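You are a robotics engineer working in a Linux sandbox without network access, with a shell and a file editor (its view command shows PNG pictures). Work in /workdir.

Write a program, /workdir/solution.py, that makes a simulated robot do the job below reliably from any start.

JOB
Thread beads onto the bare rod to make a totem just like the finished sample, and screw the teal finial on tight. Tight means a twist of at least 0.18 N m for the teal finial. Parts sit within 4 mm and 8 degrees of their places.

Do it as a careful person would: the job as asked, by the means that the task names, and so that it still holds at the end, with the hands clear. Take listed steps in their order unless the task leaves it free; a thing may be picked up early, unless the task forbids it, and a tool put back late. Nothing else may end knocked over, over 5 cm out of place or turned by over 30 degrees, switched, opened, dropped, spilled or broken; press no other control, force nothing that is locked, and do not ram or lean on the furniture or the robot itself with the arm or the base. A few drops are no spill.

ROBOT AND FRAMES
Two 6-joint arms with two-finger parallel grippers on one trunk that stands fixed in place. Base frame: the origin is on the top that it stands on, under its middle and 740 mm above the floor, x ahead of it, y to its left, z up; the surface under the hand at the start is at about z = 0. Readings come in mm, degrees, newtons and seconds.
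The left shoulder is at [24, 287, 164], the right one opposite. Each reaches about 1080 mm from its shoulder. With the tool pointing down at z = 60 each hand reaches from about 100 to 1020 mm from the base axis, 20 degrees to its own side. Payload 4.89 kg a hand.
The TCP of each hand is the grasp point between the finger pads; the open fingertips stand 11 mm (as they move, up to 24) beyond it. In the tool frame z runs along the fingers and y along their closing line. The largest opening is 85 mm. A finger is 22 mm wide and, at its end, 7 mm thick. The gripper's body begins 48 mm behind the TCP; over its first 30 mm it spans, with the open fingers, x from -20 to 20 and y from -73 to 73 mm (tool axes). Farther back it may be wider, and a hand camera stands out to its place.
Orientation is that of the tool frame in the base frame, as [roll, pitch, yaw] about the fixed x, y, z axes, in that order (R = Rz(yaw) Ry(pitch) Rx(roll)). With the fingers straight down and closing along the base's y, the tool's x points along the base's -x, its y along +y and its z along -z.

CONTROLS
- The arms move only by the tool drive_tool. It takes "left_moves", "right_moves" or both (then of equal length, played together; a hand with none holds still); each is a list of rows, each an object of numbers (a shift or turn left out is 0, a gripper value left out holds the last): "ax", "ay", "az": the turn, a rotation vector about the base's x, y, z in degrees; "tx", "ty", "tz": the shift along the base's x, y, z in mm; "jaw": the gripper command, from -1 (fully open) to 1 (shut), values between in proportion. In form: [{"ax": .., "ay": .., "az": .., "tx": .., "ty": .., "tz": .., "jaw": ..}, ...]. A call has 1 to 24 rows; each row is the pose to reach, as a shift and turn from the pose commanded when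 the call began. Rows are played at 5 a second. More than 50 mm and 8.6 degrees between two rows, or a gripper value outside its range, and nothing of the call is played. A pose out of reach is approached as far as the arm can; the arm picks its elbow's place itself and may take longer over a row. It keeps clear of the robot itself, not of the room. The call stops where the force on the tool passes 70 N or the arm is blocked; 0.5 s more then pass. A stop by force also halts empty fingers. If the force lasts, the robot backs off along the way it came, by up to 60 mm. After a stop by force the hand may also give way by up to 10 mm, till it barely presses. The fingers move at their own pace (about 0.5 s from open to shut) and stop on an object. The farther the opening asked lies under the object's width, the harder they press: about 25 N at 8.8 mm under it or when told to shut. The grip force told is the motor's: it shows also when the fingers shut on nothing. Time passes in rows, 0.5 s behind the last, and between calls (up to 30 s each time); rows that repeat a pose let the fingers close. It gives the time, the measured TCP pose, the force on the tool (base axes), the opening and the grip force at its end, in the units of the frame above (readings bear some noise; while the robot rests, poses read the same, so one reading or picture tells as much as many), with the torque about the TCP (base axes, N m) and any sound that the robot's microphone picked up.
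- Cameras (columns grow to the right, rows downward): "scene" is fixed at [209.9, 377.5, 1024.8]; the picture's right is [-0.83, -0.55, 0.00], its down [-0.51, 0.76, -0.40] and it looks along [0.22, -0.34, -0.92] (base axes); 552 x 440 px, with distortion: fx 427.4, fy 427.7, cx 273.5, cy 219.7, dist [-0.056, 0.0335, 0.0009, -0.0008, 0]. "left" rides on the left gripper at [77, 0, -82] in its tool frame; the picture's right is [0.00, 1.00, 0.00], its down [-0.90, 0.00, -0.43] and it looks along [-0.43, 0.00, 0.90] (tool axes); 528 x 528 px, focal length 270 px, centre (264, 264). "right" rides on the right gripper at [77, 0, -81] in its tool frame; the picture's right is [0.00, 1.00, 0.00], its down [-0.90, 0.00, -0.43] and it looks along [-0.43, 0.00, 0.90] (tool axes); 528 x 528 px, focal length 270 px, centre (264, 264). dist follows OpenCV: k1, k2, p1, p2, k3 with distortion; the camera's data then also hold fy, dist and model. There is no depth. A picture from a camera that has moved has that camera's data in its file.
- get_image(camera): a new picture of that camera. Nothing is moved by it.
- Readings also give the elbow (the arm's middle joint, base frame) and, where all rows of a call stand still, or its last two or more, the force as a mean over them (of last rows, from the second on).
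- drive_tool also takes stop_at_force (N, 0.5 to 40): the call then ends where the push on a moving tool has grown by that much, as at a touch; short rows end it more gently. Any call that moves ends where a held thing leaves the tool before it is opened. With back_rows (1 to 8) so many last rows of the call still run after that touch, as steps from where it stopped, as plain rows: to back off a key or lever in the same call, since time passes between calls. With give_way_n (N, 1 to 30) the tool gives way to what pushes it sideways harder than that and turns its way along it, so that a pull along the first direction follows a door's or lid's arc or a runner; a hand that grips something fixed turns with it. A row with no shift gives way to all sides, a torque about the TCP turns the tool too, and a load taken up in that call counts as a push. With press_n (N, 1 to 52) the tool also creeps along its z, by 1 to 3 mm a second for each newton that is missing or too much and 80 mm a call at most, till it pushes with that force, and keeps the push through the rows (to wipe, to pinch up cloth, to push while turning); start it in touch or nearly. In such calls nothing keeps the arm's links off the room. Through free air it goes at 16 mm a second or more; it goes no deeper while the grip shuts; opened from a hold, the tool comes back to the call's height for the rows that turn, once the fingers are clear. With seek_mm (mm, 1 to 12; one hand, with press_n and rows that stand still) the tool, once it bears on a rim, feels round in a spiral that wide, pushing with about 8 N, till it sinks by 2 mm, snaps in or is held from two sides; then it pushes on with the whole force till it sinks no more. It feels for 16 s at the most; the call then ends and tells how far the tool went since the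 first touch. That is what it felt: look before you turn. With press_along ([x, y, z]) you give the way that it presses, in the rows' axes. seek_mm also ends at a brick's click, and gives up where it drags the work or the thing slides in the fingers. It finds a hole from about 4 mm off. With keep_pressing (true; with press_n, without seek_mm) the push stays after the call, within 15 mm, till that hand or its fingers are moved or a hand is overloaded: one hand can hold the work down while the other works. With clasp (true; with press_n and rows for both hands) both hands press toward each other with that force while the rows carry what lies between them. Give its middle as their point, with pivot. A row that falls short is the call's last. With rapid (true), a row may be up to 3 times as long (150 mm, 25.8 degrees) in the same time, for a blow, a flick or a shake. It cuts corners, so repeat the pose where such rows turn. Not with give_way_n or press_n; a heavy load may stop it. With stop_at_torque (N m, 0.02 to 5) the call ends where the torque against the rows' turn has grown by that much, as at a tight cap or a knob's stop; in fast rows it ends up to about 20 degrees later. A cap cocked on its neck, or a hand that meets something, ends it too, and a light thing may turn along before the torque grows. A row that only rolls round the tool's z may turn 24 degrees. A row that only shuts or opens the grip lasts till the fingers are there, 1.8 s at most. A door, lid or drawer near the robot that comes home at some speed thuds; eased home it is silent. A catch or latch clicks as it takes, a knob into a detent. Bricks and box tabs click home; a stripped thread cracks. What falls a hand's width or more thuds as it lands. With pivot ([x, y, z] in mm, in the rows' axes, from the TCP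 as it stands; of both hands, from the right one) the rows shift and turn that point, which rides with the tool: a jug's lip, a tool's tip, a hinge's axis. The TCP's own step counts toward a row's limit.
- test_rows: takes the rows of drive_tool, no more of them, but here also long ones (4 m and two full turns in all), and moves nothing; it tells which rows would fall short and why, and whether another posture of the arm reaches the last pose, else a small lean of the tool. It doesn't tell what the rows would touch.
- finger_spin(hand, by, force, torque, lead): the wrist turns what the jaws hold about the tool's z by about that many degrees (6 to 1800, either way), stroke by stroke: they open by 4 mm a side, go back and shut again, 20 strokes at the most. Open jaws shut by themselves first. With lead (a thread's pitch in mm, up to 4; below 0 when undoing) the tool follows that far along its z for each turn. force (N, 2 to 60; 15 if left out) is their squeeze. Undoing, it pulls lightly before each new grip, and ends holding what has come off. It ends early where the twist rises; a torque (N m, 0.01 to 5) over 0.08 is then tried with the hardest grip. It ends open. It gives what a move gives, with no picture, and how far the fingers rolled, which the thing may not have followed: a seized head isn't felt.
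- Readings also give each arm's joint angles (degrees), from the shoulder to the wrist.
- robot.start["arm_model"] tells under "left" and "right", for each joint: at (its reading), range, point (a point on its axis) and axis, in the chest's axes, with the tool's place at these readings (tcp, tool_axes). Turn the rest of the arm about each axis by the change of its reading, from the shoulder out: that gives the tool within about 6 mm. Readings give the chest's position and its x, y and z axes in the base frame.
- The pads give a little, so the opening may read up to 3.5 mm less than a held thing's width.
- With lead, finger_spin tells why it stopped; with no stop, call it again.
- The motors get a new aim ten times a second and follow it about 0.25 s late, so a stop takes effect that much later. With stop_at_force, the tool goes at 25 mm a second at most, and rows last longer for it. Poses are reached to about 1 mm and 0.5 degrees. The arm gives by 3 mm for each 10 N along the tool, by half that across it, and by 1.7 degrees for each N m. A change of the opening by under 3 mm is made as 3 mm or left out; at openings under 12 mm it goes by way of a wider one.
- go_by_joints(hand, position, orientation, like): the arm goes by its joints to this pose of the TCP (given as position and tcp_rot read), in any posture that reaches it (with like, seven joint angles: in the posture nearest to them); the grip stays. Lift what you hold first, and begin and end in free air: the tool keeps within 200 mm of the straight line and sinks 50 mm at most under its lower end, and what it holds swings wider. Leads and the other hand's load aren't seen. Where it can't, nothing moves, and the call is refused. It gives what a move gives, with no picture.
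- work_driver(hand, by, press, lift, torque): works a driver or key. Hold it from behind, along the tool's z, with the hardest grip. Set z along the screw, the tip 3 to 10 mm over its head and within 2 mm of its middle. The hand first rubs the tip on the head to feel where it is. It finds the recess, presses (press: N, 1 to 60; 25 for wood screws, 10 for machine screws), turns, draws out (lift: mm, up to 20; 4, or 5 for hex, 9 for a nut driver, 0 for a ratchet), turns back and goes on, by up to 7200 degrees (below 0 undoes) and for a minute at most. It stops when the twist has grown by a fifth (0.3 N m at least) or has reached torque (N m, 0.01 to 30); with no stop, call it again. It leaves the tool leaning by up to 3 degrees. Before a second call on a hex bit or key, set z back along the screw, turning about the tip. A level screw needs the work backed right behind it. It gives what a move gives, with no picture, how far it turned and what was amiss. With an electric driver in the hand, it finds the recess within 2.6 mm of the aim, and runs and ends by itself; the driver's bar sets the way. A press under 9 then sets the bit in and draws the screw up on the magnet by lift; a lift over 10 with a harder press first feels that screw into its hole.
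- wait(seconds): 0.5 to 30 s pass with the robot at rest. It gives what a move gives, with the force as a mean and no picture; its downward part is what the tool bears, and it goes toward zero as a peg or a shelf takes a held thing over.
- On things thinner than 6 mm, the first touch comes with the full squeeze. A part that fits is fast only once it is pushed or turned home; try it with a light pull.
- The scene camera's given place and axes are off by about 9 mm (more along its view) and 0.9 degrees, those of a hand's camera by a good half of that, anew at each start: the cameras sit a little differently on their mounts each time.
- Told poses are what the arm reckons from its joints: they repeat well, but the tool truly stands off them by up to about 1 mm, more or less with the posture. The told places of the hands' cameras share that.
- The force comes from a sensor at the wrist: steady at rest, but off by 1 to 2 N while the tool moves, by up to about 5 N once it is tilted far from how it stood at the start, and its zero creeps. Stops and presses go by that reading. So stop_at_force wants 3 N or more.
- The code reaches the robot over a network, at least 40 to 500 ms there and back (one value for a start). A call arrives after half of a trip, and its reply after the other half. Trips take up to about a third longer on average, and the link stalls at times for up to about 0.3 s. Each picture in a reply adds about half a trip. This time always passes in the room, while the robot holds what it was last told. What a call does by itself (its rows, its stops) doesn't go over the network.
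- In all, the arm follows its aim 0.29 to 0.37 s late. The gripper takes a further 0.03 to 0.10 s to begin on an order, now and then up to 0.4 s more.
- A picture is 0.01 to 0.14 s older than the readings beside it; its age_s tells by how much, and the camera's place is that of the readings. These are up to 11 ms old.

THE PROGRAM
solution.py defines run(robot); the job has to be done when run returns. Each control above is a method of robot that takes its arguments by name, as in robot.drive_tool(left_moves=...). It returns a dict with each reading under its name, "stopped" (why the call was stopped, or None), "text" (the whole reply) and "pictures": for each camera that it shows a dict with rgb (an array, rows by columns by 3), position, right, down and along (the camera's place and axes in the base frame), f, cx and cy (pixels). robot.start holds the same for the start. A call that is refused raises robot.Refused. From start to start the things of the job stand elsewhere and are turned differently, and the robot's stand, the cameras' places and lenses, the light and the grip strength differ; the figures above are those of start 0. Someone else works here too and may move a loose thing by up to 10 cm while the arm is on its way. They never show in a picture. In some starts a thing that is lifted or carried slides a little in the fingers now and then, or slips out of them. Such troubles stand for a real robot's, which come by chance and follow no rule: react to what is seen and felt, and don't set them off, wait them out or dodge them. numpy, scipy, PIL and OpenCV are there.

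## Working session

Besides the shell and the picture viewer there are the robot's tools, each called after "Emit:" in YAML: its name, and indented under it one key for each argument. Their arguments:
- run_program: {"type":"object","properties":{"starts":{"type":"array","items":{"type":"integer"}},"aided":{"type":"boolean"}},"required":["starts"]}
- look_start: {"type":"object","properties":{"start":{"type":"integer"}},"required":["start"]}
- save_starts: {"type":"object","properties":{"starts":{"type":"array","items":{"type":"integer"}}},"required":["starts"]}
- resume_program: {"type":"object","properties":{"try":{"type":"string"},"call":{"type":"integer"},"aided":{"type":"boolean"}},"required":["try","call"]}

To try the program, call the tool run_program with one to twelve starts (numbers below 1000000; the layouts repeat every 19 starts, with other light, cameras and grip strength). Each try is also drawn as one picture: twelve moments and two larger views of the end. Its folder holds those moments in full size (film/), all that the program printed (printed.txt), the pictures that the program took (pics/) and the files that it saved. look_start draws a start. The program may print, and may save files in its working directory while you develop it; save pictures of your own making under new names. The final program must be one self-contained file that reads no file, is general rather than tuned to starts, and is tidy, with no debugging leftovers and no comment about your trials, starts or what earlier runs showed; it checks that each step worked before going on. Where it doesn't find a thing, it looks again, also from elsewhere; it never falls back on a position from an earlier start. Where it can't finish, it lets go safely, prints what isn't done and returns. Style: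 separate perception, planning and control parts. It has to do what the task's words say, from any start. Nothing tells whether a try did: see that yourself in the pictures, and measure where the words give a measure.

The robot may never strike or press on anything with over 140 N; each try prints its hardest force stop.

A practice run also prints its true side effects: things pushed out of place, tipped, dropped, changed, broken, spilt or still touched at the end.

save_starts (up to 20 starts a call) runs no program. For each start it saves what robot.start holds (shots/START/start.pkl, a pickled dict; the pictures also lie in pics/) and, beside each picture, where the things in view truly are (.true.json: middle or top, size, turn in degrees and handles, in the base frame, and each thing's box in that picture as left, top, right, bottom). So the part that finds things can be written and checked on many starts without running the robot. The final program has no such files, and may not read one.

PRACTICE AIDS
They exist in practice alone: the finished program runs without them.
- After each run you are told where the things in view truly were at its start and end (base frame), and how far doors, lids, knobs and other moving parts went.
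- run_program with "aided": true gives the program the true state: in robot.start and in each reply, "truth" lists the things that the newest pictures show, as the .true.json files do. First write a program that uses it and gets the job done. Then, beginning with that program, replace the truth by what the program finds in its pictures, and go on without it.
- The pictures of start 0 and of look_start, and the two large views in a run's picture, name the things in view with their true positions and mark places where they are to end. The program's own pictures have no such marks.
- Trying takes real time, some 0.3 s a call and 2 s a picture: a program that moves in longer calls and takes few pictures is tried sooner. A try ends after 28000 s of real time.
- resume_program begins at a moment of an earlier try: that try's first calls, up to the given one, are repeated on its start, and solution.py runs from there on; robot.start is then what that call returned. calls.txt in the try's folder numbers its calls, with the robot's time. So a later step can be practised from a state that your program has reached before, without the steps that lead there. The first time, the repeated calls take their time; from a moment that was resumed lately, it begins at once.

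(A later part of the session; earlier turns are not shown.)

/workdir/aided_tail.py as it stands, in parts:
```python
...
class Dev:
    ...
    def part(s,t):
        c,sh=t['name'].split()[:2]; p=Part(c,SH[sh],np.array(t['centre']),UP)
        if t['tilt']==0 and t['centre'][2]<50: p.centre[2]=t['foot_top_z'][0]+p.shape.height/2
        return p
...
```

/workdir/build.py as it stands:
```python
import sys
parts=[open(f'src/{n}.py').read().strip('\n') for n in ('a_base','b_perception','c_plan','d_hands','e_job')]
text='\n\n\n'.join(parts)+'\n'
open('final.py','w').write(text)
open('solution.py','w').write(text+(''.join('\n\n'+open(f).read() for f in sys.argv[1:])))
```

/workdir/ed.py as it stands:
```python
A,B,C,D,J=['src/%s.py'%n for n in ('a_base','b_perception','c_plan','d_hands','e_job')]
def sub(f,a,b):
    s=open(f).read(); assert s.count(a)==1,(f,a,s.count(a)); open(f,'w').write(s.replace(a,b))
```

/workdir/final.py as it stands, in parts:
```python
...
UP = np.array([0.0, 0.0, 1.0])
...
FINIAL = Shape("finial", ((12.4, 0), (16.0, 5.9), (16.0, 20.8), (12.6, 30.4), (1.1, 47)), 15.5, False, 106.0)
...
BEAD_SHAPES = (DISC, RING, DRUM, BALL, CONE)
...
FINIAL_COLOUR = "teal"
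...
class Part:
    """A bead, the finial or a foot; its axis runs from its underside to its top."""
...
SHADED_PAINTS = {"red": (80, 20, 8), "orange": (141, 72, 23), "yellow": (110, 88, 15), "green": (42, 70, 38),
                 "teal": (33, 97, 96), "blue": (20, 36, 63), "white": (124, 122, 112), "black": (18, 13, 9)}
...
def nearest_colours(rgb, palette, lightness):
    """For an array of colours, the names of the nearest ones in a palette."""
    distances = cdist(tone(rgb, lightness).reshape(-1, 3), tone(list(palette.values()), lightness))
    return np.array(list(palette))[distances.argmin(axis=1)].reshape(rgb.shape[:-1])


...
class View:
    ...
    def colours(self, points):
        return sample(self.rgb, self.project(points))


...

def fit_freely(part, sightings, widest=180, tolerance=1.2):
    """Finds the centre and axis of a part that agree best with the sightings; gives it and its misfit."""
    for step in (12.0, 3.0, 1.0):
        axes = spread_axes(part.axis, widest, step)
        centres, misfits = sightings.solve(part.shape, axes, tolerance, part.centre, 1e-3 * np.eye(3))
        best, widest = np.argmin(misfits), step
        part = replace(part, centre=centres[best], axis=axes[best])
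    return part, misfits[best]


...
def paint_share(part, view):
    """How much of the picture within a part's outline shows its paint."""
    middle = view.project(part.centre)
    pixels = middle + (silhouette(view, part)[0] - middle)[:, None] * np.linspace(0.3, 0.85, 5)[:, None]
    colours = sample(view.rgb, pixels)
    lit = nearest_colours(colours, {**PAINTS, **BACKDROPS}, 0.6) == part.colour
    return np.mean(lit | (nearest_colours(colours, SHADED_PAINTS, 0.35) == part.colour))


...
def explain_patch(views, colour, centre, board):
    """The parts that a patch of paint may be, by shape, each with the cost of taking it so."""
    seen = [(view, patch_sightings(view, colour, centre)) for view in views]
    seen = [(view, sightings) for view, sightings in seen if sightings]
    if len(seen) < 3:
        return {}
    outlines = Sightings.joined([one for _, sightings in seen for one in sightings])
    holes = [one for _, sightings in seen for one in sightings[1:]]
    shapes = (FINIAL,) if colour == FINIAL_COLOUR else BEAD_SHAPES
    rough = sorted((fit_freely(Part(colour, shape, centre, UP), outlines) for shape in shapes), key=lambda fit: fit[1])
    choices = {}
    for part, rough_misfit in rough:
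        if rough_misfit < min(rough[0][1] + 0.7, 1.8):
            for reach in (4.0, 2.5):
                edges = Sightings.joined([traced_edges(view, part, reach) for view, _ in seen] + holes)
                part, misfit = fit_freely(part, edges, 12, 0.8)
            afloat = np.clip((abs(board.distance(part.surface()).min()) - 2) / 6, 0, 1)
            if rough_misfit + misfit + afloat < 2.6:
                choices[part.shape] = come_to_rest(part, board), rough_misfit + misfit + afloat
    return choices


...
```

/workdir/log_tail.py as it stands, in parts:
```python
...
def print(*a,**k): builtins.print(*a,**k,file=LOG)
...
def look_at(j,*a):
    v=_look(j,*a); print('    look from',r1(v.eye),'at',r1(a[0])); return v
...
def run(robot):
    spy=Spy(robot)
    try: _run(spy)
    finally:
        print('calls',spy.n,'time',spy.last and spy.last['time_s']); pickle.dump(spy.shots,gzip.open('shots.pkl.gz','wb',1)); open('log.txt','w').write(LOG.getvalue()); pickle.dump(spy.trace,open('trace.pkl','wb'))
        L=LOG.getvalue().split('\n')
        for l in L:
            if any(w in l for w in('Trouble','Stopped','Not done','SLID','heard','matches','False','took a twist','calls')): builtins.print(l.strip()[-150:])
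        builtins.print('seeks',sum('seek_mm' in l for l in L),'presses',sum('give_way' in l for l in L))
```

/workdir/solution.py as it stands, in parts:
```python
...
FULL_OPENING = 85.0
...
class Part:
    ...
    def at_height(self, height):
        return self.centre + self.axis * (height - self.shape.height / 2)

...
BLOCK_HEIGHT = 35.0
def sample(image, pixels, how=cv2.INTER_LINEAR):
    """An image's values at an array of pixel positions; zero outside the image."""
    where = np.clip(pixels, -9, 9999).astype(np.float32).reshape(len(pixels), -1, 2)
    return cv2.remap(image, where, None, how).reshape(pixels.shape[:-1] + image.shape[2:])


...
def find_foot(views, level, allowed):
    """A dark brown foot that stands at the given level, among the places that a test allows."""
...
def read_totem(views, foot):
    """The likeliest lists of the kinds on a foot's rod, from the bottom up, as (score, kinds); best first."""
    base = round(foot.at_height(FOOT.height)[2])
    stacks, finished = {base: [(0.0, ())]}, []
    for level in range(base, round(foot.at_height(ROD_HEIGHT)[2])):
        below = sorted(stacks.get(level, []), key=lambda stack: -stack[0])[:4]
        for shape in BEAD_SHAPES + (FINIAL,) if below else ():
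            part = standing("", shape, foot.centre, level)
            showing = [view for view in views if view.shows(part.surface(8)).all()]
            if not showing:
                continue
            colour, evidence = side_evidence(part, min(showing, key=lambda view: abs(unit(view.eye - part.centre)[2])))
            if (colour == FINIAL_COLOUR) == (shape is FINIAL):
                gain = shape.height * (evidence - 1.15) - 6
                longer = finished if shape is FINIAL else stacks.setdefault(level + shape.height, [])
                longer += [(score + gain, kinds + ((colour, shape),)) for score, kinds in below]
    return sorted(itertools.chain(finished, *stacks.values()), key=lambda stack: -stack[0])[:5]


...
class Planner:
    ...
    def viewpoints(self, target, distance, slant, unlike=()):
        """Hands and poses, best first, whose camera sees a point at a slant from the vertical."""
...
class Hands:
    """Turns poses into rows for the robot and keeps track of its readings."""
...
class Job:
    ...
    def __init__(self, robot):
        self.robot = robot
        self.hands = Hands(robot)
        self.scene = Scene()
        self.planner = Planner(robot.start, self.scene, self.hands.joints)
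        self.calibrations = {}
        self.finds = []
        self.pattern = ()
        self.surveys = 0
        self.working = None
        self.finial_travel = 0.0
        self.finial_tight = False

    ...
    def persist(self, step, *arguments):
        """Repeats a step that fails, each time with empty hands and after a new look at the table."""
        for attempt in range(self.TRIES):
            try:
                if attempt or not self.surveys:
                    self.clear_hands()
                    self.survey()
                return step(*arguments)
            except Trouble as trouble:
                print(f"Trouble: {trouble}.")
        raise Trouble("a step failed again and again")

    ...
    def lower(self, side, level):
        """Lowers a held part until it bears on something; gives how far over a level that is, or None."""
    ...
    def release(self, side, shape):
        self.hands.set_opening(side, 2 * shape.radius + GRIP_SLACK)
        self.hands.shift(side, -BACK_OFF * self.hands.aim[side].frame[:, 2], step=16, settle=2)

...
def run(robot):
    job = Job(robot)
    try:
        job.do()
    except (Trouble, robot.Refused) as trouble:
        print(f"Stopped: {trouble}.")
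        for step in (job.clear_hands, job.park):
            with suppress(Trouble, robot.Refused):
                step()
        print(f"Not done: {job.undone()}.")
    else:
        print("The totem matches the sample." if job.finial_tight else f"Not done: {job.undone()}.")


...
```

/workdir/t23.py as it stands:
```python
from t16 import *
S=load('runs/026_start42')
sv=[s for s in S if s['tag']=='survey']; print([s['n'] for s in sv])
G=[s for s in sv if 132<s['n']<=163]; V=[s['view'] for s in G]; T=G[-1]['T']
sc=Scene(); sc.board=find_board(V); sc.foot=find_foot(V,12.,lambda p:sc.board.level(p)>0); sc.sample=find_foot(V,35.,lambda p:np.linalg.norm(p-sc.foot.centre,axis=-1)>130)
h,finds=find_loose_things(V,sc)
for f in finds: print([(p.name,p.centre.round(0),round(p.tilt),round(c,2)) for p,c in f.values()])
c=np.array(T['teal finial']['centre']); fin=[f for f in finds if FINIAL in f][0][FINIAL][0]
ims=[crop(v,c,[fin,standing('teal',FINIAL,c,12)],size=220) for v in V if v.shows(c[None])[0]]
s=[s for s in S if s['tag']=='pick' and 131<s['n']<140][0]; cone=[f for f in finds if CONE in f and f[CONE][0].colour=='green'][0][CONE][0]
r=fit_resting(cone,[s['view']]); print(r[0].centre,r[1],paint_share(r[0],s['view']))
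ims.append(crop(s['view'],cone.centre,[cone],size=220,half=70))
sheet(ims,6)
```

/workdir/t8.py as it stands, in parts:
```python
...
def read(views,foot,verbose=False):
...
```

View /workdir/tmp/a.png

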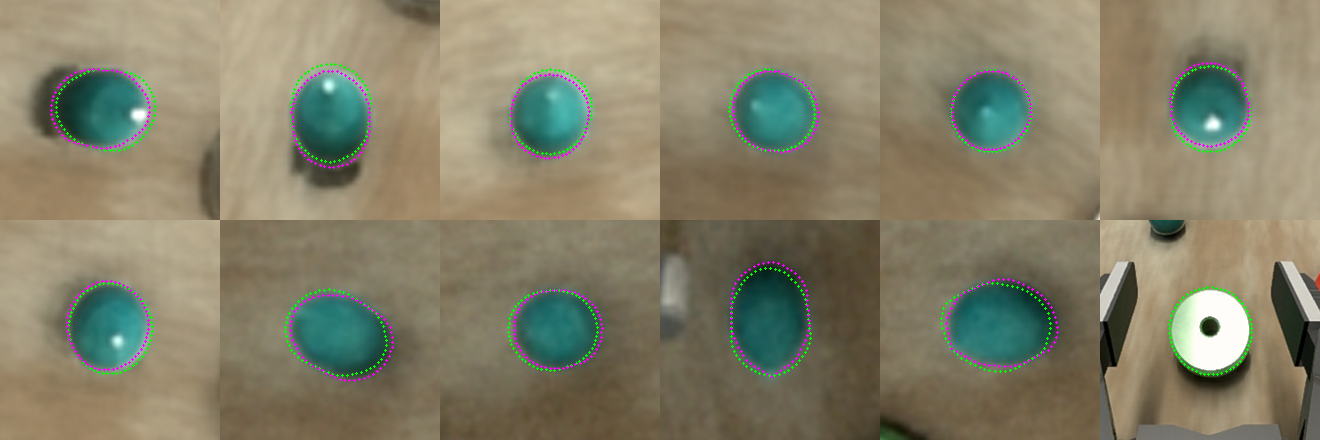

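```bash
cd /workdir && python - <<'E'
from ed import *
sub(B,'''    shapes = (FINIAL,) if colour == FINIAL_COLOUR else BEAD_SHAPES
    rough = sorted((fit_freely(Part(colour, shape, centre, UP), outlines) for shape in shapes), key=lambda fit: fit[1])
''','''    shapes, most_tilt = ((FINIAL,), 120) if colour == FINIAL_COLOUR else (BEAD_SHAPES, 180)
    rough = [fit_freely(Part(colour, shape, centre, UP), outlines, most_tilt, 1.2) for shape in shapes]
    rough.sort(key=lambda fit: fit[1])
''')
sub(B,"def fit_freely(part, sightings, widest=180, tolerance=1.2):","def fit_freely(part, sightings, widest, tolerance):")
sub(B,'''    """How much of the picture within a part's outline shows its paint."""''','''    """How much of the picture within a part's outline shows its paint, be it lit, shaded or glaring."""''')
sub(B,'''    return np.mean(lit | (nearest_colours(colours, SHADED_PAINTS, 0.35) == part.colour))''','''    shaded = nearest_colours(colours, SHADED_PAINTS, 0.35) == part.colour
    return np.mean(lit | shaded | (colours.min(axis=-1) > 225))''')
E
python build.py; python t23.py | tail -3; awk 'length>120{print FILENAME":"FNR": "$0}' src/*.py
python - <<'E'
import ast,re
src=open('/workdir/final.py').read(); t=ast.parse(src)
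names=set()
for n in ast.walk(t):
    if isinstance(n,(ast.FunctionDef,ast.ClassDef)): names.add(n.name)
    elif isinstance(n,ast.Name) and isinstance(n.ctx,ast.Store): names.add(n.id)
    elif isinstance(n,ast.alias): names.add((n.asname or n.name).split('.')[0])
    elif isinstance(n,ast.Attribute) and isinstance(n.ctx,ast.Store): names.add(n.attr)
    elif isinstance(n,ast.arg): names.add(n.arg)
print([x for x in names if len(re.findall(r'\b'+re.escape(x)+r'\b',src))<2])
for f in ast.walk(t):
    if isinstance(f,ast.FunctionDef):
        st={n.id for n in ast.walk(f) if isinstance(n,ast.Name) and isinstance(n.ctx,ast.Store)}|{a.arg for a in f.args.args}
        ld={n.id for n in ast.walk(f) if isinstance(n,ast.Name) and isinstance(n.ctx,ast.Load)}
        u=st-ld-{'_','self'}
        if u: print(f.name,u)
E
```

```text
[('teal finial', array([ 365., -139.,   36.]), 0, np.float64(1.44))]
[('red ring', array([ 503., -198.,   19.]), 0, np.float64(0.74)), ('red ball', array([ 503., -198.,   26.]), 0, np.float64(2.07))]
[ 414.37 -236.09   24.81] 0.9333333333333333 0.7733333333333333
src/b_perception.py:365:     own, other = (np.mean((1 + cdist(colours, sample(view.lab, region).reshape(-1, 3), "sqeuclidean") / 16) ** -3, axis=1)
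src/e_job.py:46:         missing = [f"not threaded: {', '.join(beads)}"] * bool(beads) + ["the finial is not tight"] * (not self.finial_tight)
src/e_job.py:101:         choices = [(side, pose, FULL_OPENING) for side, pose in self.planner.viewpoints(target, distance, slant, unlike)]
src/e_job.py:119:         scene.sample = find_foot(views, BLOCK_HEIGHT, lambda points: np.linalg.norm(points - scene.foot.centre, axis=-1) > 130)
src/e_job.py:125:         views = [self.look_at(foot.at_height(height), 235.0, 84.0, earlier[i::3]) for i, height in enumerate((75, 160, 250))]
[]
read_totem {'longer'}
```

```bash
cd /workdir && python - <<'E'
from ed import *
sub(B,'''    own, other = (np.mean((1 + cdist(colours, sample(view.lab, region).reshape(-1, 3), "sqeuclidean") / 16) ** -3, axis=1)
                  for region in (inside, outside))
''','''    palettes = [sample(view.lab, region).reshape(-1, 3) for region in (inside, outside)]
    own, other = (np.mean((1 + cdist(colours, palette, "sqeuclidean") / 16) ** -3, axis=1) for palette in palettes)
''')
sub(B,"longer += [(score + gain, kinds + ((colour, shape),)) for score, kinds in below]","longer.extend((score + gain, kinds + ((colour, shape),)) for score, kinds in below)")
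sub(J,'''        missing = [f"not threaded: {', '.join(beads)}"] * bool(beads) + ["the finial is not tight"] * (not self.finial_tight)
        return "; ".join(missing) or "the totem was not confirmed to match the sample"
''','''        if beads:
            return f"the finial is not on, and these beads are not threaded: {', '.join(beads)}"
        return "the totem was not confirmed to match the sample" if self.finial_tight else "the finial is not tight"

    def give_up(self):
        """Empties and parks the hands; a part that finds no free spot is set down under its parked hand."""
        for step in (self.clear_hands, self.park):
            with suppress(*self.failures):
                step()
        for side, held in self.hands.held.items():
            if held is not None:
                with suppress(*self.failures):
                    self.lower(side, 0.0)
                    self.release(side, held.shape)
''')
sub(J,"        self.hands = Hands(robot)\n","        self.failures = Trouble, robot.Refused\n        self.hands = Hands(robot)\n")
sub(J,'''            except Trouble as trouble:
                print(f"Trouble''','''            except self.failures as trouble:
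                print(f"Trouble''')
sub(J,'''    except (Trouble, robot.Refused) as trouble:
        print(f"Stopped: {trouble}.")
        for step in (job.clear_hands, job.park):
            with suppress(Trouble, robot.Refused):
                step()
''','''    except job.failures as trouble:
        print(f"Stopped: {trouble}.")
        job.give_up()
''')
sub(J,'''        choices = [(side, pose, FULL_OPENING) for side, pose in self.planner.viewpoints(target, distance, slant, unlike)]
''','''        viewpoints = self.planner.viewpoints(target, distance, slant, unlike)
        choices = [(side, pose, FULL_OPENING) for side, pose in viewpoints]
''')
sub(J,'''        scene.sample = find_foot(views, BLOCK_HEIGHT, lambda points: np.linalg.norm(points - scene.foot.centre, axis=-1) > 130)
''','''        scene.sample = find_foot(views, BLOCK_HEIGHT,
                                 lambda points: np.linalg.norm(points - scene.foot.centre, axis=-1) > 130)
''')
sub(J,'''        views = [self.look_at(foot.at_height(height), 235.0, 84.0, earlier[i::3]) for i, height in enumerate((75, 160, 250))]
''','''        views = [self.look_at(foot.at_height(height), 235.0, 84.0, earlier[i::3])
                 for i, height in enumerate((75, 160, 250))]
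''')
s=open('log_tail.py').read()
s=s.replace("builtins.print(l.strip()[-150:])","builtins.print(l.strip()[-60 if 'twist of' in l else -110:])").replace("'SLID','heard',","").replace("        builtins.print('seeks'","        if 0: builtins.print('seeks'").replace(",'calls')",")")
open('log_tail.py','w').write(s)
E
python build.py log_tail.py && python -c "
import runpy; runpy.run_path('solution.py')"; rm -f runs/02[3]*/shots.pkl.gz; df -h /workdir | tail -1
```

```text
/dev/vda        252G  2.3G   79G   3% /
```

Emit:
run_program:
  starts: [100,101,102,103,104,105,106,107,108,109,110,111]

```text
start 100: the program ran to its end; ended at 1235 s after 488 calls; force stops 0; side effects: none; picture: runs/027_start100/film.png
truly, at the start (base frame, mm): totem foot middle [394.0, 10.0, 155.0], turned 86.0 degrees; blue disc bead middle [498.0, 240.0, 20.0], turned 129.0 degrees; white ring bead middle [490.0, -130.0, 19.0], turned 87.0 degrees; red drum bead middle [272.0, -40.0, 24.0], turned -47.0 degrees; green cone bead middle [304.0, -281.0, 24.0], turned -92.0 degrees; yellow ball bead middle [347.0, 428.0, 19.0], turned -171.0 degrees; white disc bead middle [365.0, -99.0, 20.0], turned -88.0 degrees; black ring bead middle [459.0, 153.0, 19.0], turned -88.0 degrees; green drum bead middle [480.0, -185.0, 24.0], turned -175.0 degrees; orange cone bead middle [356.0, 240.0, 24.0], turned -88.0 degrees; blue ball bead middle [174.0, -68.0, 14.0], turned 144.0 degrees; yellow disc bead middle [348.0, 156.0, 20.0], turned 49.0 degrees; red ring bead middle [476.0, -316.0, 19.0], turned 159.0 degrees; teal finial middle [368.0, -189.0, 36.0], turned 92.0 degrees; finished sample totem middle [643.0, -202.0, 177.0], turned -81.0 degrees; bead board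 middle [362.0, 25.0, 6.0], turned -88.0 degrees
truly, at the end (base frame, mm): totem foot middle [394.0, 10.0, 155.0], turned 84.0 degrees; blue disc bead middle [394.0, 9.0, 51.0], turned 46.0 degrees; white ring bead middle [393.0, 10.0, 66.0], turned 25.0 degrees; red drum bead middle [394.0, 9.0, 85.0], turned -71.0 degrees; green cone bead middle [394.0, 10.0, 109.0], turned 81.0 degrees; yellow ball bead middle [394.0, 9.0, 135.0], turned 124.0 degrees; white disc bead middle [395.0, 10.0, 156.0], turned -76.0 degrees; black ring bead middle [394.0, 10.0, 170.0], turned -108.0 degrees; green drum bead middle [394.0, 10.0, 189.0], turned -101.0 degrees; orange cone bead middle [394.0, 9.0, 213.0], turned -106.0 degrees; blue ball bead middle [395.0, 10.0, 239.0], turned 101.0 degrees; yellow disc bead middle [394.0, 9.0, 261.0], turned 31.0 degrees; red ring bead middle [394.0, 11.0, 275.0], turned -159.0 degrees; teal finial middle [394.0, 10.0, 306.0], turned 8.0 degrees
Trouble: the parts that were found do not make up the sample.
Trouble: the parts that were found do not make up the sample.
.03 0.03 0.19 0.27 0.31 The finial took a twist of 0.28 N m.
The totem matches the sample.

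start 101: the program ran to its end; ended at 1016 s after 453 calls; force stops 0; side effects: none; picture: runs/027_start101/film.png
truly, at the start (base frame, mm): totem foot middle [375.0, 25.0, 155.0], turned -90.0 degrees; blue disc bead middle [507.0, 232.0, 20.0], turned -141.0 degrees; white ring bead middle [476.0, -80.0, 19.0], turned 22.0 degrees; red drum bead middle [248.0, -126.0, 24.0], turned 115.0 degrees; green cone bead middle [249.0, -258.0, 24.0], turned 77.0 degrees; yellow ball bead middle [465.0, 329.0, 26.0], turned -173.0 degrees; white disc bead middle [487.0, 72.0, 20.0], turned 140.0 degrees; black ring bead middle [475.0, 150.0, 19.0], turned -90.0 degrees; green drum bead middle [520.0, -167.0, 24.0], turned -133.0 degrees; orange cone bead middle [392.0, 243.0, 24.0], turned 89.0 degrees; blue ball bead middle [191.0, -151.0, 14.0], turned 102.0 degrees; yellow disc bead middle [364.0, 163.0, 20.0], turned 123.0 degrees; red ring bead middle [385.0, -375.0, 7.0], turned -2.0 degrees; teal finial middle [383.0, -75.0, 26.0], turned -98.0 degrees; finished sample totem middle [646.0, -143.0, 177.0], turned -81.0 degrees; green ball bead middle [275.0, 240.0, 26.0], turned -90.0 degrees
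truly, at the end (base frame, mm): totem foot middle [375.0, 25.0, 155.0], turned -93.0 degrees; blue disc bead middle [375.0, 25.0, 51.0], turned -175.0 degrees; white ring bead middle [376.0, 25.0, 66.0], turned -32.0 degrees; red drum bead middle [375.0, 25.0, 85.0], turned 79.0 degrees; green cone bead middle [374.0, 26.0, 109.0], turned 65.0 degrees; yellow ball bead middle [373.0, 24.0, 135.0], turned 130.0 degrees; white disc bead middle [374.0, 24.0, 156.0], turned 122.0 degrees; black ring bead middle [374.0, 24.0, 170.0], turned -118.0 degrees; green drum bead middle [374.0, 24.0, 189.0], turned -91.0 degrees; orange cone bead middle [374.0, 25.0, 213.0], turned 64.0 degrees; blue ball bead middle [374.0, 24.0, 239.0], turned 58.0 degrees; yellow disc bead middle [374.0, 25.0, 261.0], turned 104.0 degrees; red ring bead middle [375.0, 26.0, 275.0], turned 170.0 degrees; teal finial middle [375.0, 25.0, 306.0], turned 159.0 degrees
Trouble: the green cone is not where it was seen.
6 0.16 -0.02 -0.02 0.49 The finial took a twist of 0.51 N m.
The totem matches the sample.

start 102: the program ran to its end; ended at 308 s after 125 calls; force stops 0; side effects: none; picture: runs/027_start102/film.png
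truly, at the start (base frame, mm): totem foot middle [375.0, 75.0, 155.0], turned -90.0 degrees; blue disc bead middle [475.0, 290.0, 20.0], turned -90.0 degrees; white ring bead middle [443.0, -83.0, 19.0], turned -122.0 degrees; red drum bead middle [186.0, 227.0, 15.0], turned 87.0 degrees; green cone bead middle [190.0, -254.0, 12.0], turned 130.0 degrees; yellow ball bead middle [396.0, 358.0, 26.0], turned 77.0 degrees; white disc bead middle [375.0, -50.0, 20.0], turned -90.0 degrees; black ring bead middle [480.0, 86.0, 19.0], turned -174.0 degrees; green drum bead middle [513.0, -28.0, 24.0], turned -93.0 degrees; orange cone bead middle [378.0, 187.0, 24.0], turned 18.0 degrees; blue ball bead middle [193.0, 111.0, 14.0], turned 125.0 degrees; yellow disc bead middle [508.0, 188.0, 20.0], turned 131.0 degrees; red ring bead middle [372.0, -201.0, 19.0], turned 170.0 degrees; teal finial middle [349.0, -124.0, 26.0], turned -158.0 degrees; finished sample totem middle [647.0, -55.0, 177.0], turned -96.0 degrees; blue drum bead middle [275.0, -140.0, 24.0], turned -90.0 degrees
truly, at the end (base frame, mm): totem foot middle [375.0, 75.0, 155.0], turned -90.0 degrees; blue disc bead middle [376.0, 75.0, 52.0], turned -105.0 degrees; white ring bead middle [374.0, 76.0, 66.0], turned -93.0 degrees; red drum bead middle [362.0, 436.0, 24.0], turned 111.0 degrees; green cone bead middle [190.0, -254.0, 12.0], turned 130.0 degrees; yellow ball bead middle [396.0, 358.0, 26.0], turned 77.0 degrees; white disc bead middle [375.0, -50.0, 20.0], turned -90.0 degrees; black ring bead middle [480.0, 86.0, 19.0], turned -174.0 degrees; green drum bead middle [513.0, -28.0, 24.0], turned -93.0 degrees; orange cone bead middle [378.0, 187.0, 24.0], turned 18.0 degrees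; blue ball bead middle [193.0, 111.0, 14.0], turned 125.0 degrees; yellow disc bead middle [508.0, 188.0, 20.0], turned 131.0 degrees; red ring bead middle [372.0, -201.0, 19.0], turned 170.0 degrees; teal finial middle [349.0, -124.0, 26.0], turned -158.0 degrees; green ball bead middle [275.0, 290.0, 26.0], turned -90.0 degrees; orange t-shirt middle [359.0, 621.0, 35.0], its own corners (two of the hem, then the upper outer ends) [[279.0, 626.0, 2.0], [356.0, 645.0, 2.0], [376.0, 521.0, 1.0], [299.0, 693.0, 3.0]], the middle of its top edge [452.0, 569.0, 2.0], 18% lying open
Trouble: the red drum is not where it was seen.
Trouble: no clear way to the rod.
Trouble: no clear way to a free spot.
Trouble: no clear way to a free spot.
Trouble: no clear way to a free spot.
Trouble: no clear way to a free spot.
Stopped: a step failed again and again.
m, green cone, yellow ball, white disc, black ring, green drum, orange cone, blue ball, yellow disc, red ring.

start 103: the program ran to its end; ended at 1026 s after 463 calls; force stops 0; side effects: none; picture: runs/027_start103/film.png
truly, at the start (base frame, mm): totem foot middle [443.0, 87.0, 155.0], turned -104.0 degrees; blue disc bead middle [425.0, 290.0, 20.0], turned -90.0 degrees; white ring bead middle [461.0, -73.0, 19.0], turned -10.0 degrees; red drum bead middle [138.0, 38.0, 15.0], turned -91.0 degrees; green cone bead middle [250.0, -261.0, 24.0], turned 88.0 degrees; yellow ball bead middle [411.0, 366.0, 26.0], turned -110.0 degrees; white disc bead middle [325.0, -50.0, 20.0], turned -90.0 degrees; black ring bead middle [432.0, 220.0, 19.0], turned 18.0 degrees; green drum bead middle [261.0, -60.0, 24.0], turned 75.0 degrees; orange cone bead middle [282.0, 62.0, 24.0], turned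 29.0 degrees; blue ball bead middle [140.0, 3.0, 14.0], turned -147.0 degrees; yellow disc bead middle [282.0, 189.0, 20.0], turned -149.0 degrees; red ring bead middle [412.0, -266.0, 19.0], turned -3.0 degrees; teal finial middle [341.0, -135.0, 26.0], turned -73.0 degrees; finished sample totem middle [606.0, -70.0, 177.0], turned -89.0 degrees; bead board middle [325.0, 75.0, 6.0], turned -90.0 degrees
truly, at the end (base frame, mm): totem foot middle [440.0, 87.0, 155.0], turned -108.0 degrees; blue disc bead middle [440.0, 87.0, 51.0], turned -124.0 degrees; white ring bead middle [441.0, 88.0, 66.0], turned 46.0 degrees; red drum bead middle [440.0, 87.0, 85.0], turned -130.0 degrees; green cone bead middle [441.0, 88.0, 109.0], turned -120.0 degrees; yellow ball bead middle [440.0, 87.0, 135.0], turned -147.0 degrees; white disc bead middle [441.0, 87.0, 156.0], turned -51.0 degrees; black ring bead middle [440.0, 87.0, 170.0], turned -10.0 degrees; green drum bead middle [440.0, 87.0, 189.0], turned 77.0 degrees; orange cone bead middle [441.0, 87.0, 213.0], turned 31.0 degrees; blue ball bead middle [441.0, 88.0, 239.0], turned -114.0 degrees; yellow disc bead middle [441.0, 88.0, 261.0], turned -138.0 degrees; red ring bead middle [441.0, 88.0, 275.0], turned -31.0 degrees; teal finial middle [441.0, 87.0, 306.0], turned -124.0 degrees
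Trouble: the fingers shut to 0 mm at the white disc.
.07 0.15 0.01 0.01 0.28 The finial took a twist of 0.27 N m.
The totem matches the sample.

start 104: the program ran to its end; ended at 1068 s after 446 calls; force stops 0; side effects: none; picture: runs/027_start104/film.png
truly, at the start (base frame, mm): totem foot middle [375.0, 75.0, 155.0], turned -90.0 degrees; blue disc bead middle [505.0, 185.0, 20.0], turned -168.0 degrees; white ring bead middle [503.0, 97.0, 19.0], turned -61.0 degrees; red drum bead middle [182.0, 84.0, 12.0], turned 15.0 degrees; green cone bead middle [188.0, -141.0, 12.0], turned -42.0 degrees; yellow ball bead middle [506.0, 367.0, 26.0], turned -157.0 degrees; white disc bead middle [421.0, 196.0, 20.0], turned -9.0 degrees; black ring bead middle [515.0, 18.0, 19.0], turned -66.0 degrees; green drum bead middle [472.0, -71.0, 24.0], turned -174.0 degrees; orange cone bead middle [343.0, 294.0, 24.0], turned -171.0 degrees; blue ball bead middle [308.0, -78.0, 26.0], turned 86.0 degrees; yellow disc bead middle [340.0, 189.0, 20.0], turned 77.0 degrees; red ring bead middle [497.0, -252.0, 19.0], turned 101.0 degrees; teal finial middle [389.0, -126.0, 26.0], turned -178.0 degrees; finished sample totem middle [643.0, -78.0, 177.0], turned -75.0 degrees; bead board middle [375.0, 75.0, 6.0], turned -90.0 degrees
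truly, at the end (base frame, mm): totem foot middle [381.0, 77.0, 155.0], turned -112.0 degrees; blue disc bead middle [382.0, 77.0, 51.0], turned 169.0 degrees; white ring bead middle [382.0, 76.0, 66.0], turned -84.0 degrees; red drum bead middle [382.0, 77.0, 85.0], turned 4.0 degrees; green cone bead middle [381.0, 78.0, 109.0], turned -96.0 degrees; yellow ball bead middle [382.0, 77.0, 135.0], turned 137.0 degrees; white disc bead middle [382.0, 76.0, 156.0], turned -46.0 degrees; black ring bead middle [382.0, 76.0, 170.0], turned -142.0 degrees; green drum bead middle [382.0, 78.0, 189.0], turned 170.0 degrees; orange cone bead middle [382.0, 76.0, 213.0], turned 172.0 degrees; blue ball bead middle [382.0, 76.0, 239.0], turned 89.0 degrees; yellow disc bead middle [382.0, 77.0, 261.0], turned 40.0 degrees; red ring bead middle [382.0, 77.0, 275.0], turned 123.0 degrees; teal finial middle [381.0, 77.0, 306.0], turned -170.0 degrees
.03 0.11 0.27 0.16 0.33 The finial took a twist of 0.29 N m.
Stopped: the totem does not look like the sample.
Not done: the totem was not confirmed to match the sample.

start 105: the program ran to its end; ended at 951 s after 418 calls; force stops 0; side effects: none; picture: runs/027_start105/film.png
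truly, at the start (base frame, mm): totem foot middle [359.0, -174.0, 155.0], turned 177.0 degrees; blue disc bead middle [519.0, 117.0, 20.0], turned -49.0 degrees; white ring bead middle [488.0, -50.0, 19.0], turned -169.0 degrees; red drum bead middle [188.0, -9.0, 12.0], turned -137.0 degrees; green cone bead middle [303.0, -415.0, 24.0], turned 2.0 degrees; yellow ball bead middle [357.0, 270.0, 26.0], turned 12.0 degrees; white disc bead middle [518.0, 21.0, 20.0], turned -23.0 degrees; black ring bead middle [512.0, -127.0, 19.0], turned 106.0 degrees; green drum bead middle [487.0, -251.0, 24.0], turned -134.0 degrees; orange cone bead middle [375.0, 140.0, 24.0], turned -90.0 degrees; blue ball bead middle [197.0, 60.0, 18.0], turned 57.0 degrees; yellow disc bead middle [317.0, 42.0, 20.0], turned 178.0 degrees; red ring bead middle [439.0, -429.0, 19.0], turned -13.0 degrees; teal finial middle [380.0, -266.0, 26.0], turned 63.0 degrees; finished sample totem middle [654.0, -271.0, 177.0], turned -87.0 degrees; bead board middle [375.0, -75.0, 6.0], turned -90.0 degrees
truly, at the end (base frame, mm): totem foot middle [359.0, -174.0, 155.0], turned 176.0 degrees; blue disc bead middle [358.0, -174.0, 51.0], turned -171.0 degrees; white ring bead middle [358.0, -175.0, 66.0], turned 169.0 degrees; red drum bead middle [358.0, -174.0, 85.0], turned -170.0 degrees; green cone bead middle [358.0, -175.0, 109.0], turned 47.0 degrees; yellow ball bead middle [358.0, -174.0, 135.0], turned 18.0 degrees; white disc bead middle [358.0, -173.0, 156.0], turned -48.0 degrees; black ring bead middle [358.0, -175.0, 170.0], turned 92.0 degrees; green drum bead middle [358.0, -174.0, 189.0], turned -158.0 degrees; orange cone bead middle [359.0, -174.0, 213.0], turned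 -74.0 degrees; blue ball bead middle [358.0, -174.0, 239.0], turned 139.0 degrees; yellow disc bead middle [358.0, -174.0, 261.0], turned -139.0 degrees; red ring bead middle [358.0, -174.0, 275.0], turned 20.0 degrees; teal finial middle [359.0, -174.0, 306.0], turned -8.0 degrees; orange t-shirt middle [359.0, 471.0, 35.0], its own corners (two of the hem, then the upper outer ends) [[279.0, 476.0, 2.0], [356.0, 495.0, 2.0], [376.0, 371.0, 1.0], [299.0, 543.0, 3.0]], the middle of its top edge [452.0, 419.0, 2.0], 18% lying open
Trouble: the yellow ball is not where it was seen.
.18 0.18 0.19 0.19 0.55 The finial took a twist of 0.56 N m.
The totem matches the sample.

start 106: the program ran to its end; ended at 1035 s after 482 calls; force stops 0; side effects: none; picture: runs/027_start106/film.png
truly, at the start (base frame, mm): totem foot middle [375.0, 25.0, 155.0], turned -90.0 degrees; blue disc bead middle [508.0, 33.0, 20.0], turned 114.0 degrees; white ring bead middle [399.0, -97.0, 19.0], turned -105.0 degrees; red drum bead middle [238.0, 65.0, 24.0], turned 78.0 degrees; green cone bead middle [200.0, -329.0, 19.0], turned 16.0 degrees; yellow ball bead middle [520.0, 305.0, 26.0], turned 157.0 degrees; white disc bead middle [320.0, -93.0, 20.0], turned 36.0 degrees; black ring bead middle [490.0, -167.0, 19.0], turned -3.0 degrees; green drum bead middle [505.0, -43.0, 24.0], turned 99.0 degrees; orange cone bead middle [459.0, 221.0, 24.0], turned 37.0 degrees; blue ball bead middle [238.0, 134.0, 26.0], turned 26.0 degrees; yellow disc bead middle [488.0, 131.0, 20.0], turned -135.0 degrees; red ring bead middle [407.0, -357.0, 14.0], turned -140.0 degrees; teal finial middle [378.0, -164.0, 26.0], turned -4.0 degrees; finished sample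 totem middle [641.0, -157.0, 177.0], turned -80.0 degrees; green ball bead middle [275.0, 240.0, 26.0], turned -90.0 degrees
truly, at the end (base frame, mm): totem foot middle [376.0, 26.0, 155.0], turned -92.0 degrees; blue disc bead middle [376.0, 26.0, 51.0], turned 12.0 degrees; white ring bead middle [376.0, 27.0, 66.0], turned -98.0 degrees; red drum bead middle [376.0, 26.0, 85.0], turned 46.0 degrees; green cone bead middle [376.0, 26.0, 109.0], turned -101.0 degrees; yellow ball bead middle [376.0, 27.0, 135.0], turned 111.0 degrees; white disc bead middle [376.0, 26.0, 156.0], turned 54.0 degrees; black ring bead middle [376.0, 26.0, 170.0], turned 82.0 degrees; green drum bead middle [376.0, 25.0, 189.0], turned 123.0 degrees; orange cone bead middle [376.0, 26.0, 213.0], turned 1.0 degrees; blue ball bead middle [375.0, 27.0, 239.0], turned 39.0 degrees; yellow disc bead middle [376.0, 26.0, 261.0], turned -149.0 degrees; red ring bead middle [376.0, 27.0, 275.0], turned 25.0 degrees; teal finial middle [376.0, 26.0, 306.0], turned 174.0 degrees
Trouble: the white disc is not where it was seen.
.12 0.13 0.13 0.24 0.30 The finial took a twist of 0.29 N m.
The totem matches the sample.

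start 107: the program ran to its end; ended at 1312 s after 727 calls; force stops 0; side effects: none; picture: runs/027_start107/film.png
truly, at the start (base frame, mm): totem foot middle [324.0, 122.0, 155.0], turned -169.0 degrees; blue disc bead middle [406.0, 320.0, 20.0], turned -126.0 degrees; white ring bead middle [467.0, 163.0, 19.0], turned 178.0 degrees; red drum bead middle [155.0, 161.0, 12.0], turned -120.0 degrees; green cone bead middle [181.0, -110.0, 24.0], turned 0.0 degrees; yellow ball bead middle [283.0, 434.0, 26.0], turned 120.0 degrees; white disc bead middle [457.0, 9.0, 20.0], turned -20.0 degrees; black ring bead middle [468.0, 244.0, 19.0], turned -176.0 degrees; green drum bead middle [390.0, -30.0, 24.0], turned 166.0 degrees; orange cone bead middle [322.0, 326.0, 24.0], turned -163.0 degrees; blue ball bead middle [195.0, 68.0, 26.0], turned -146.0 degrees; yellow disc bead middle [320.0, 7.0, 20.0], turned 80.0 degrees; red ring bead middle [466.0, -174.0, 19.0], turned -43.0 degrees; teal finial middle [339.0, -85.0, 36.0], turned 90.0 degrees; finished sample totem middle [599.0, -67.0, 177.0], turned -83.0 degrees; blue drum bead middle [239.0, -85.0, 24.0], turned -90.0 degrees
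truly, at the end (base frame, mm): totem foot middle [322.0, 122.0, 155.0], turned -174.0 degrees; blue disc bead middle [323.0, 122.0, 51.0], turned -32.0 degrees; white ring bead middle [323.0, 123.0, 66.0], turned 162.0 degrees; red drum bead middle [323.0, 122.0, 85.0], turned 79.0 degrees; green cone bead middle [322.0, 123.0, 109.0], turned -32.0 degrees; yellow ball bead middle [323.0, 122.0, 135.0], turned -168.0 degrees; white disc bead middle [322.0, 122.0, 156.0], turned -69.0 degrees; black ring bead middle [323.0, 122.0, 170.0], turned 153.0 degrees; green drum bead middle [322.0, 122.0, 189.0], turned 179.0 degrees; orange cone bead middle [323.0, 123.0, 213.0], turned 156.0 degrees; blue ball bead middle [322.0, 123.0, 239.0], turned 153.0 degrees; yellow disc bead middle [322.0, 122.0, 261.0], turned 40.0 degrees; red ring bead middle [323.0, 122.0, 275.0], turned -8.0 degrees; teal finial middle [322.0, 122.0, 306.0], turned 3.0 degrees
Trouble: the green drum has left the left hand.
 0.32 0.25 0.19 0.14 0.06 0.13 0.29 -0.02 -0.01 Trouble: the right hand fell short: it did not reach the pose.
.30 0.33 0.02 0.02 0.22 The finial took a twist of 0.32 N m.
The totem matches the sample.

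start 108: the program ran to its end; ended at 920 s after 435 calls; force stops 0; side effects: none; picture: runs/027_start108/film.png
truly, at the start (base frame, mm): totem foot middle [345.0, 70.0, 155.0], turned -15.0 degrees; blue disc bead middle [475.0, 290.0, 20.0], turned -90.0 degrees; white ring bead middle [453.0, -30.0, 19.0], turned -95.0 degrees; red drum bead middle [185.0, 137.0, 12.0], turned -13.0 degrees; green cone bead middle [239.0, -228.0, 24.0], turned -168.0 degrees; white disc bead middle [375.0, -50.0, 20.0], turned -90.0 degrees; black ring bead middle [448.0, 217.0, 19.0], turned -131.0 degrees; green drum bead middle [486.0, -130.0, 24.0], turned -40.0 degrees; orange cone bead middle [366.0, 250.0, 24.0], turned 85.0 degrees; blue ball bead middle [287.0, -83.0, 26.0], turned -144.0 degrees; yellow disc bead middle [478.0, 52.0, 20.0], turned -107.0 degrees; red ring bead middle [416.0, -266.0, 19.0], turned 2.0 degrees; teal finial middle [380.0, -118.0, 26.0], turned 3.0 degrees; finished sample totem middle [647.0, -59.0, 177.0], turned -85.0 degrees; bead board middle [375.0, 75.0, 6.0], turned -90.0 degrees; green ball bead middle [275.0, 290.0, 26.0], turned -90.0 degrees
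truly, at the end (base frame, mm): totem foot middle [345.0, 70.0, 155.0], turned -15.0 degrees; blue disc bead middle [345.0, 70.0, 52.0], turned -139.0 degrees; white ring bead middle [345.0, 70.0, 66.0], turned -115.0 degrees; red drum bead middle [345.0, 70.0, 85.0], turned 7.0 degrees; green cone bead middle [345.0, 70.0, 109.0], turned -128.0 degrees; white disc bead middle [345.0, 71.0, 156.0], turned -110.0 degrees; black ring bead middle [346.0, 70.0, 171.0], turned -152.0 degrees; green drum bead middle [345.0, 71.0, 190.0], turned 0.0 degrees; orange cone bead middle [345.0, 70.0, 214.0], turned 76.0 degrees; blue ball bead middle [345.0, 71.0, 240.0], turned -103.0 degrees; yellow disc bead middle [344.0, 70.0, 261.0], turned -107.0 degrees; red ring bead middle [385.0, -4.0, 19.0], turned 83.0 degrees; teal finial middle [380.0, -118.0, 26.0], turned 3.0 degrees
Trouble: the fingers shut to 0 mm at the blue disc.
Trouble: the red ring has left the right hand.
[302 t=667] on stack red ring False
Trouble: the red ring is not to be seen.
[335 t=729] on stack red ring False
Trouble: the red ring is not to be seen.
[368 t=792] on stack red ring False
Trouble: the red ring is not to be seen.
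[401 t=854] on stack red ring False
Trouble: the red ring is not to be seen.
[434 t=916] on stack red ring False
Trouble: the red ring is not to be seen.
Stopped: a step failed again and again.
Not done: the finial is not on, and these beads are not threaded: red ring.

start 109: the program ran to its end; ended at 1189 s after 521 calls; force stops 0; side effects: none; picture: runs/027_start109/film.png
truly, at the start (base frame, mm): totem foot middle [353.0, 77.0, 155.0], turned 175.0 degrees; blue disc bead middle [475.0, 290.0, 20.0], turned -90.0 degrees; white ring bead middle [512.0, -19.0, 19.0], turned -109.0 degrees; red drum bead middle [188.0, 86.0, 12.0], turned -158.0 degrees; green cone bead middle [241.0, -304.0, 21.0], turned -101.0 degrees; yellow ball bead middle [323.0, 419.0, 26.0], turned 159.0 degrees; white disc bead middle [391.0, -81.0, 20.0], turned 121.0 degrees; black ring bead middle [495.0, 229.0, 19.0], turned 92.0 degrees; green drum bead middle [463.0, -89.0, 24.0], turned -40.0 degrees; orange cone bead middle [375.0, 290.0, 24.0], turned -90.0 degrees; blue ball bead middle [188.0, -48.0, 14.0], turned -148.0 degrees; yellow disc bead middle [375.0, 200.0, 20.0], turned -90.0 degrees; red ring bead middle [365.0, -279.0, 19.0], turned 127.0 degrees; teal finial middle [473.0, 107.0, 26.0], turned -39.0 degrees; finished sample totem middle [639.0, -163.0, 177.0], turned -102.0 degrees; blue drum bead middle [275.0, -140.0, 24.0], turned -90.0 degrees
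truly, at the end (base frame, mm): totem foot middle [353.0, 77.0, 155.0], turned 173.0 degrees; blue disc bead middle [353.0, 78.0, 51.0], turned -126.0 degrees; white ring bead middle [353.0, 77.0, 66.0], turned -111.0 degrees; red drum bead middle [353.0, 78.0, 85.0], turned -152.0 degrees; green cone bead middle [352.0, 78.0, 109.0], turned 107.0 degrees; yellow ball bead middle [353.0, 78.0, 135.0], turned -117.0 degrees; white disc bead middle [352.0, 77.0, 156.0], turned 135.0 degrees; black ring bead middle [353.0, 77.0, 170.0], turned 66.0 degrees; green drum bead middle [352.0, 77.0, 189.0], turned -56.0 degrees; orange cone bead middle [353.0, 77.0, 213.0], turned -116.0 degrees; blue ball bead middle [352.0, 78.0, 239.0], turned -165.0 degrees; yellow disc bead middle [352.0, 77.0, 261.0], turned -100.0 degrees; red ring bead middle [352.0, 78.0, 275.0], turned -72.0 degrees; teal finial middle [353.0, 77.0, 306.0], turned 134.0 degrees
Trouble: the green cone is not where it was seen.
Trouble: the red ring has left the right hand.
Trouble: the red ring has left the right hand.
.28 0.18 0.00 0.00 0.36 The finial took a twist of 0.36 N m.
The totem matches the sample.

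start 110: the program ran to its end; ended at 181 s after 74 calls; force stops 0; side effects: none; picture: runs/027_start110/film.png
truly, at the start (base frame, mm): totem foot middle [375.0, 125.0, 155.0], turned -90.0 degrees; blue disc bead middle [475.0, 340.0, 20.0], turned -90.0 degrees; white ring bead middle [327.0, -68.0, 19.0], turned -88.0 degrees; yellow ball bead middle [384.0, 380.0, 26.0], turned -78.0 degrees; white disc bead middle [418.0, -2.0, 20.0], turned 84.0 degrees; black ring bead middle [496.0, 275.0, 19.0], turned 75.0 degrees; green drum bead middle [492.0, -56.0, 24.0], turned 170.0 degrees; orange cone bead middle [509.0, 103.0, 24.0], turned 62.0 degrees; blue ball bead middle [181.0, 185.0, 14.0], turned -126.0 degrees; yellow disc bead middle [348.0, 286.0, 20.0], turned 31.0 degrees; red ring bead middle [434.0, -209.0, 19.0], turned 46.0 degrees; teal finial middle [310.0, -8.0, 26.0], turned 167.0 degrees; finished sample totem middle [642.0, -81.0, 177.0], turned -91.0 degrees; bead board middle [375.0, 125.0, 6.0], turned -90.0 degrees; blue drum bead middle [275.0, -90.0, 24.0], turned -90.0 degrees; green ball bead middle [275.0, 340.0, 26.0], turned -90.0 degrees
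truly, at the end (base frame, mm): totem foot middle [375.0, 125.0, 155.0], turned -90.0 degrees; blue disc bead middle [375.0, 126.0, 52.0], turned -120.0 degrees; white ring bead middle [358.0, -434.0, 7.0], turned 133.0 degrees; red drum bead middle [188.0, -23.0, 12.0], turned -76.0 degrees; green cone bead middle [204.0, -102.0, 20.0], turned 115.0 degrees; yellow ball bead middle [384.0, 380.0, 26.0], turned -78.0 degrees; white disc bead middle [418.0, -2.0, 20.0], turned 84.0 degrees; black ring bead middle [496.0, 275.0, 19.0], turned 75.0 degrees; green drum bead middle [492.0, -56.0, 24.0], turned 170.0 degrees; orange cone bead middle [509.0, 103.0, 24.0], turned 62.0 degrees; blue ball bead middle [181.0, 185.0, 14.0], turned -126.0 degrees; yellow disc bead middle [348.0, 286.0, 20.0], turned 31.0 degrees; red ring bead middle [434.0, -209.0, 19.0], turned 46.0 degrees; teal finial middle [310.0, -8.0, 26.0], turned 167.0 degrees; blue drum bead middle [275.0, -90.0, 24.0], turned -90.0 degrees; finished sample totem middle [642.0, -81.0, 177.0], turned -91.0 degrees
Trouble: no clear way to the rod.
Trouble: no clear way to a free spot.
Trouble: no clear way to a free spot.
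Trouble: no clear way to a free spot.
Trouble: no clear way to a free spot.
Trouble: no clear way to a free spot.
Stopped: a step failed again and again.
m, green cone, yellow ball, white disc, black ring, green drum, orange cone, blue ball, yellow disc, red ring.

start 111: the program ran to its end; ended at 920 s after 399 calls; force stops 0; side effects: none; picture: runs/027_start111/film.png
truly, at the start (base frame, mm): totem foot middle [367.0, 77.0, 155.0], turned -88.0 degrees; blue disc bead middle [470.0, 96.0, 20.0], turned 85.0 degrees; white ring bead middle [515.0, -125.0, 19.0], turned 134.0 degrees; red drum bead middle [220.0, 158.0, 24.0], turned 60.0 degrees; green cone bead middle [246.0, -243.0, 24.0], turned 66.0 degrees; yellow ball bead middle [378.0, 308.0, 26.0], turned 95.0 degrees; white disc bead middle [335.0, -27.0, 20.0], turned -4.0 degrees; black ring bead middle [446.0, 201.0, 19.0], turned 12.0 degrees; green drum bead middle [408.0, -109.0, 24.0], turned -46.0 degrees; orange cone bead middle [499.0, 269.0, 24.0], turned -13.0 degrees; blue ball bead middle [187.0, 24.0, 14.0], turned 62.0 degrees; yellow disc bead middle [347.0, 200.0, 20.0], turned 121.0 degrees; red ring bead middle [357.0, -197.0, 19.0], turned 46.0 degrees; teal finial middle [342.0, -111.0, 26.0], turned 52.0 degrees; finished sample totem middle [635.0, -82.0, 177.0], turned -83.0 degrees; green ball bead middle [259.0, 288.0, 26.0], turned -88.0 degrees
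truly, at the end (base frame, mm): totem foot middle [367.0, 77.0, 155.0], turned -89.0 degrees; blue disc bead middle [367.0, 78.0, 51.0], turned 83.0 degrees; white ring bead middle [368.0, 77.0, 66.0], turned -168.0 degrees; red drum bead middle [367.0, 77.0, 85.0], turned 38.0 degrees; green cone bead middle [367.0, 78.0, 109.0], turned 52.0 degrees; yellow ball bead middle [366.0, 77.0, 135.0], turned 84.0 degrees; white disc bead middle [367.0, 77.0, 156.0], turned -24.0 degrees; black ring bead middle [368.0, 77.0, 170.0], turned -20.0 degrees; green drum bead middle [367.0, 77.0, 189.0], turned -39.0 degrees; orange cone bead middle [367.0, 77.0, 213.0], turned -48.0 degrees; blue ball bead middle [367.0, 76.0, 239.0], turned 37.0 degrees; yellow disc bead middle [367.0, 77.0, 261.0], turned 106.0 degrees; red ring bead middle [367.0, 77.0, 275.0], turned 61.0 degrees; teal finial middle [367.0, 77.0, 306.0], turned -6.0 degrees
Trouble: the fingers shut to 0 mm at the yellow ball.
.17 0.19 0.20 0.19 0.41 The finial took a twist of 0.40 N m.
The totem matches the sample.
```

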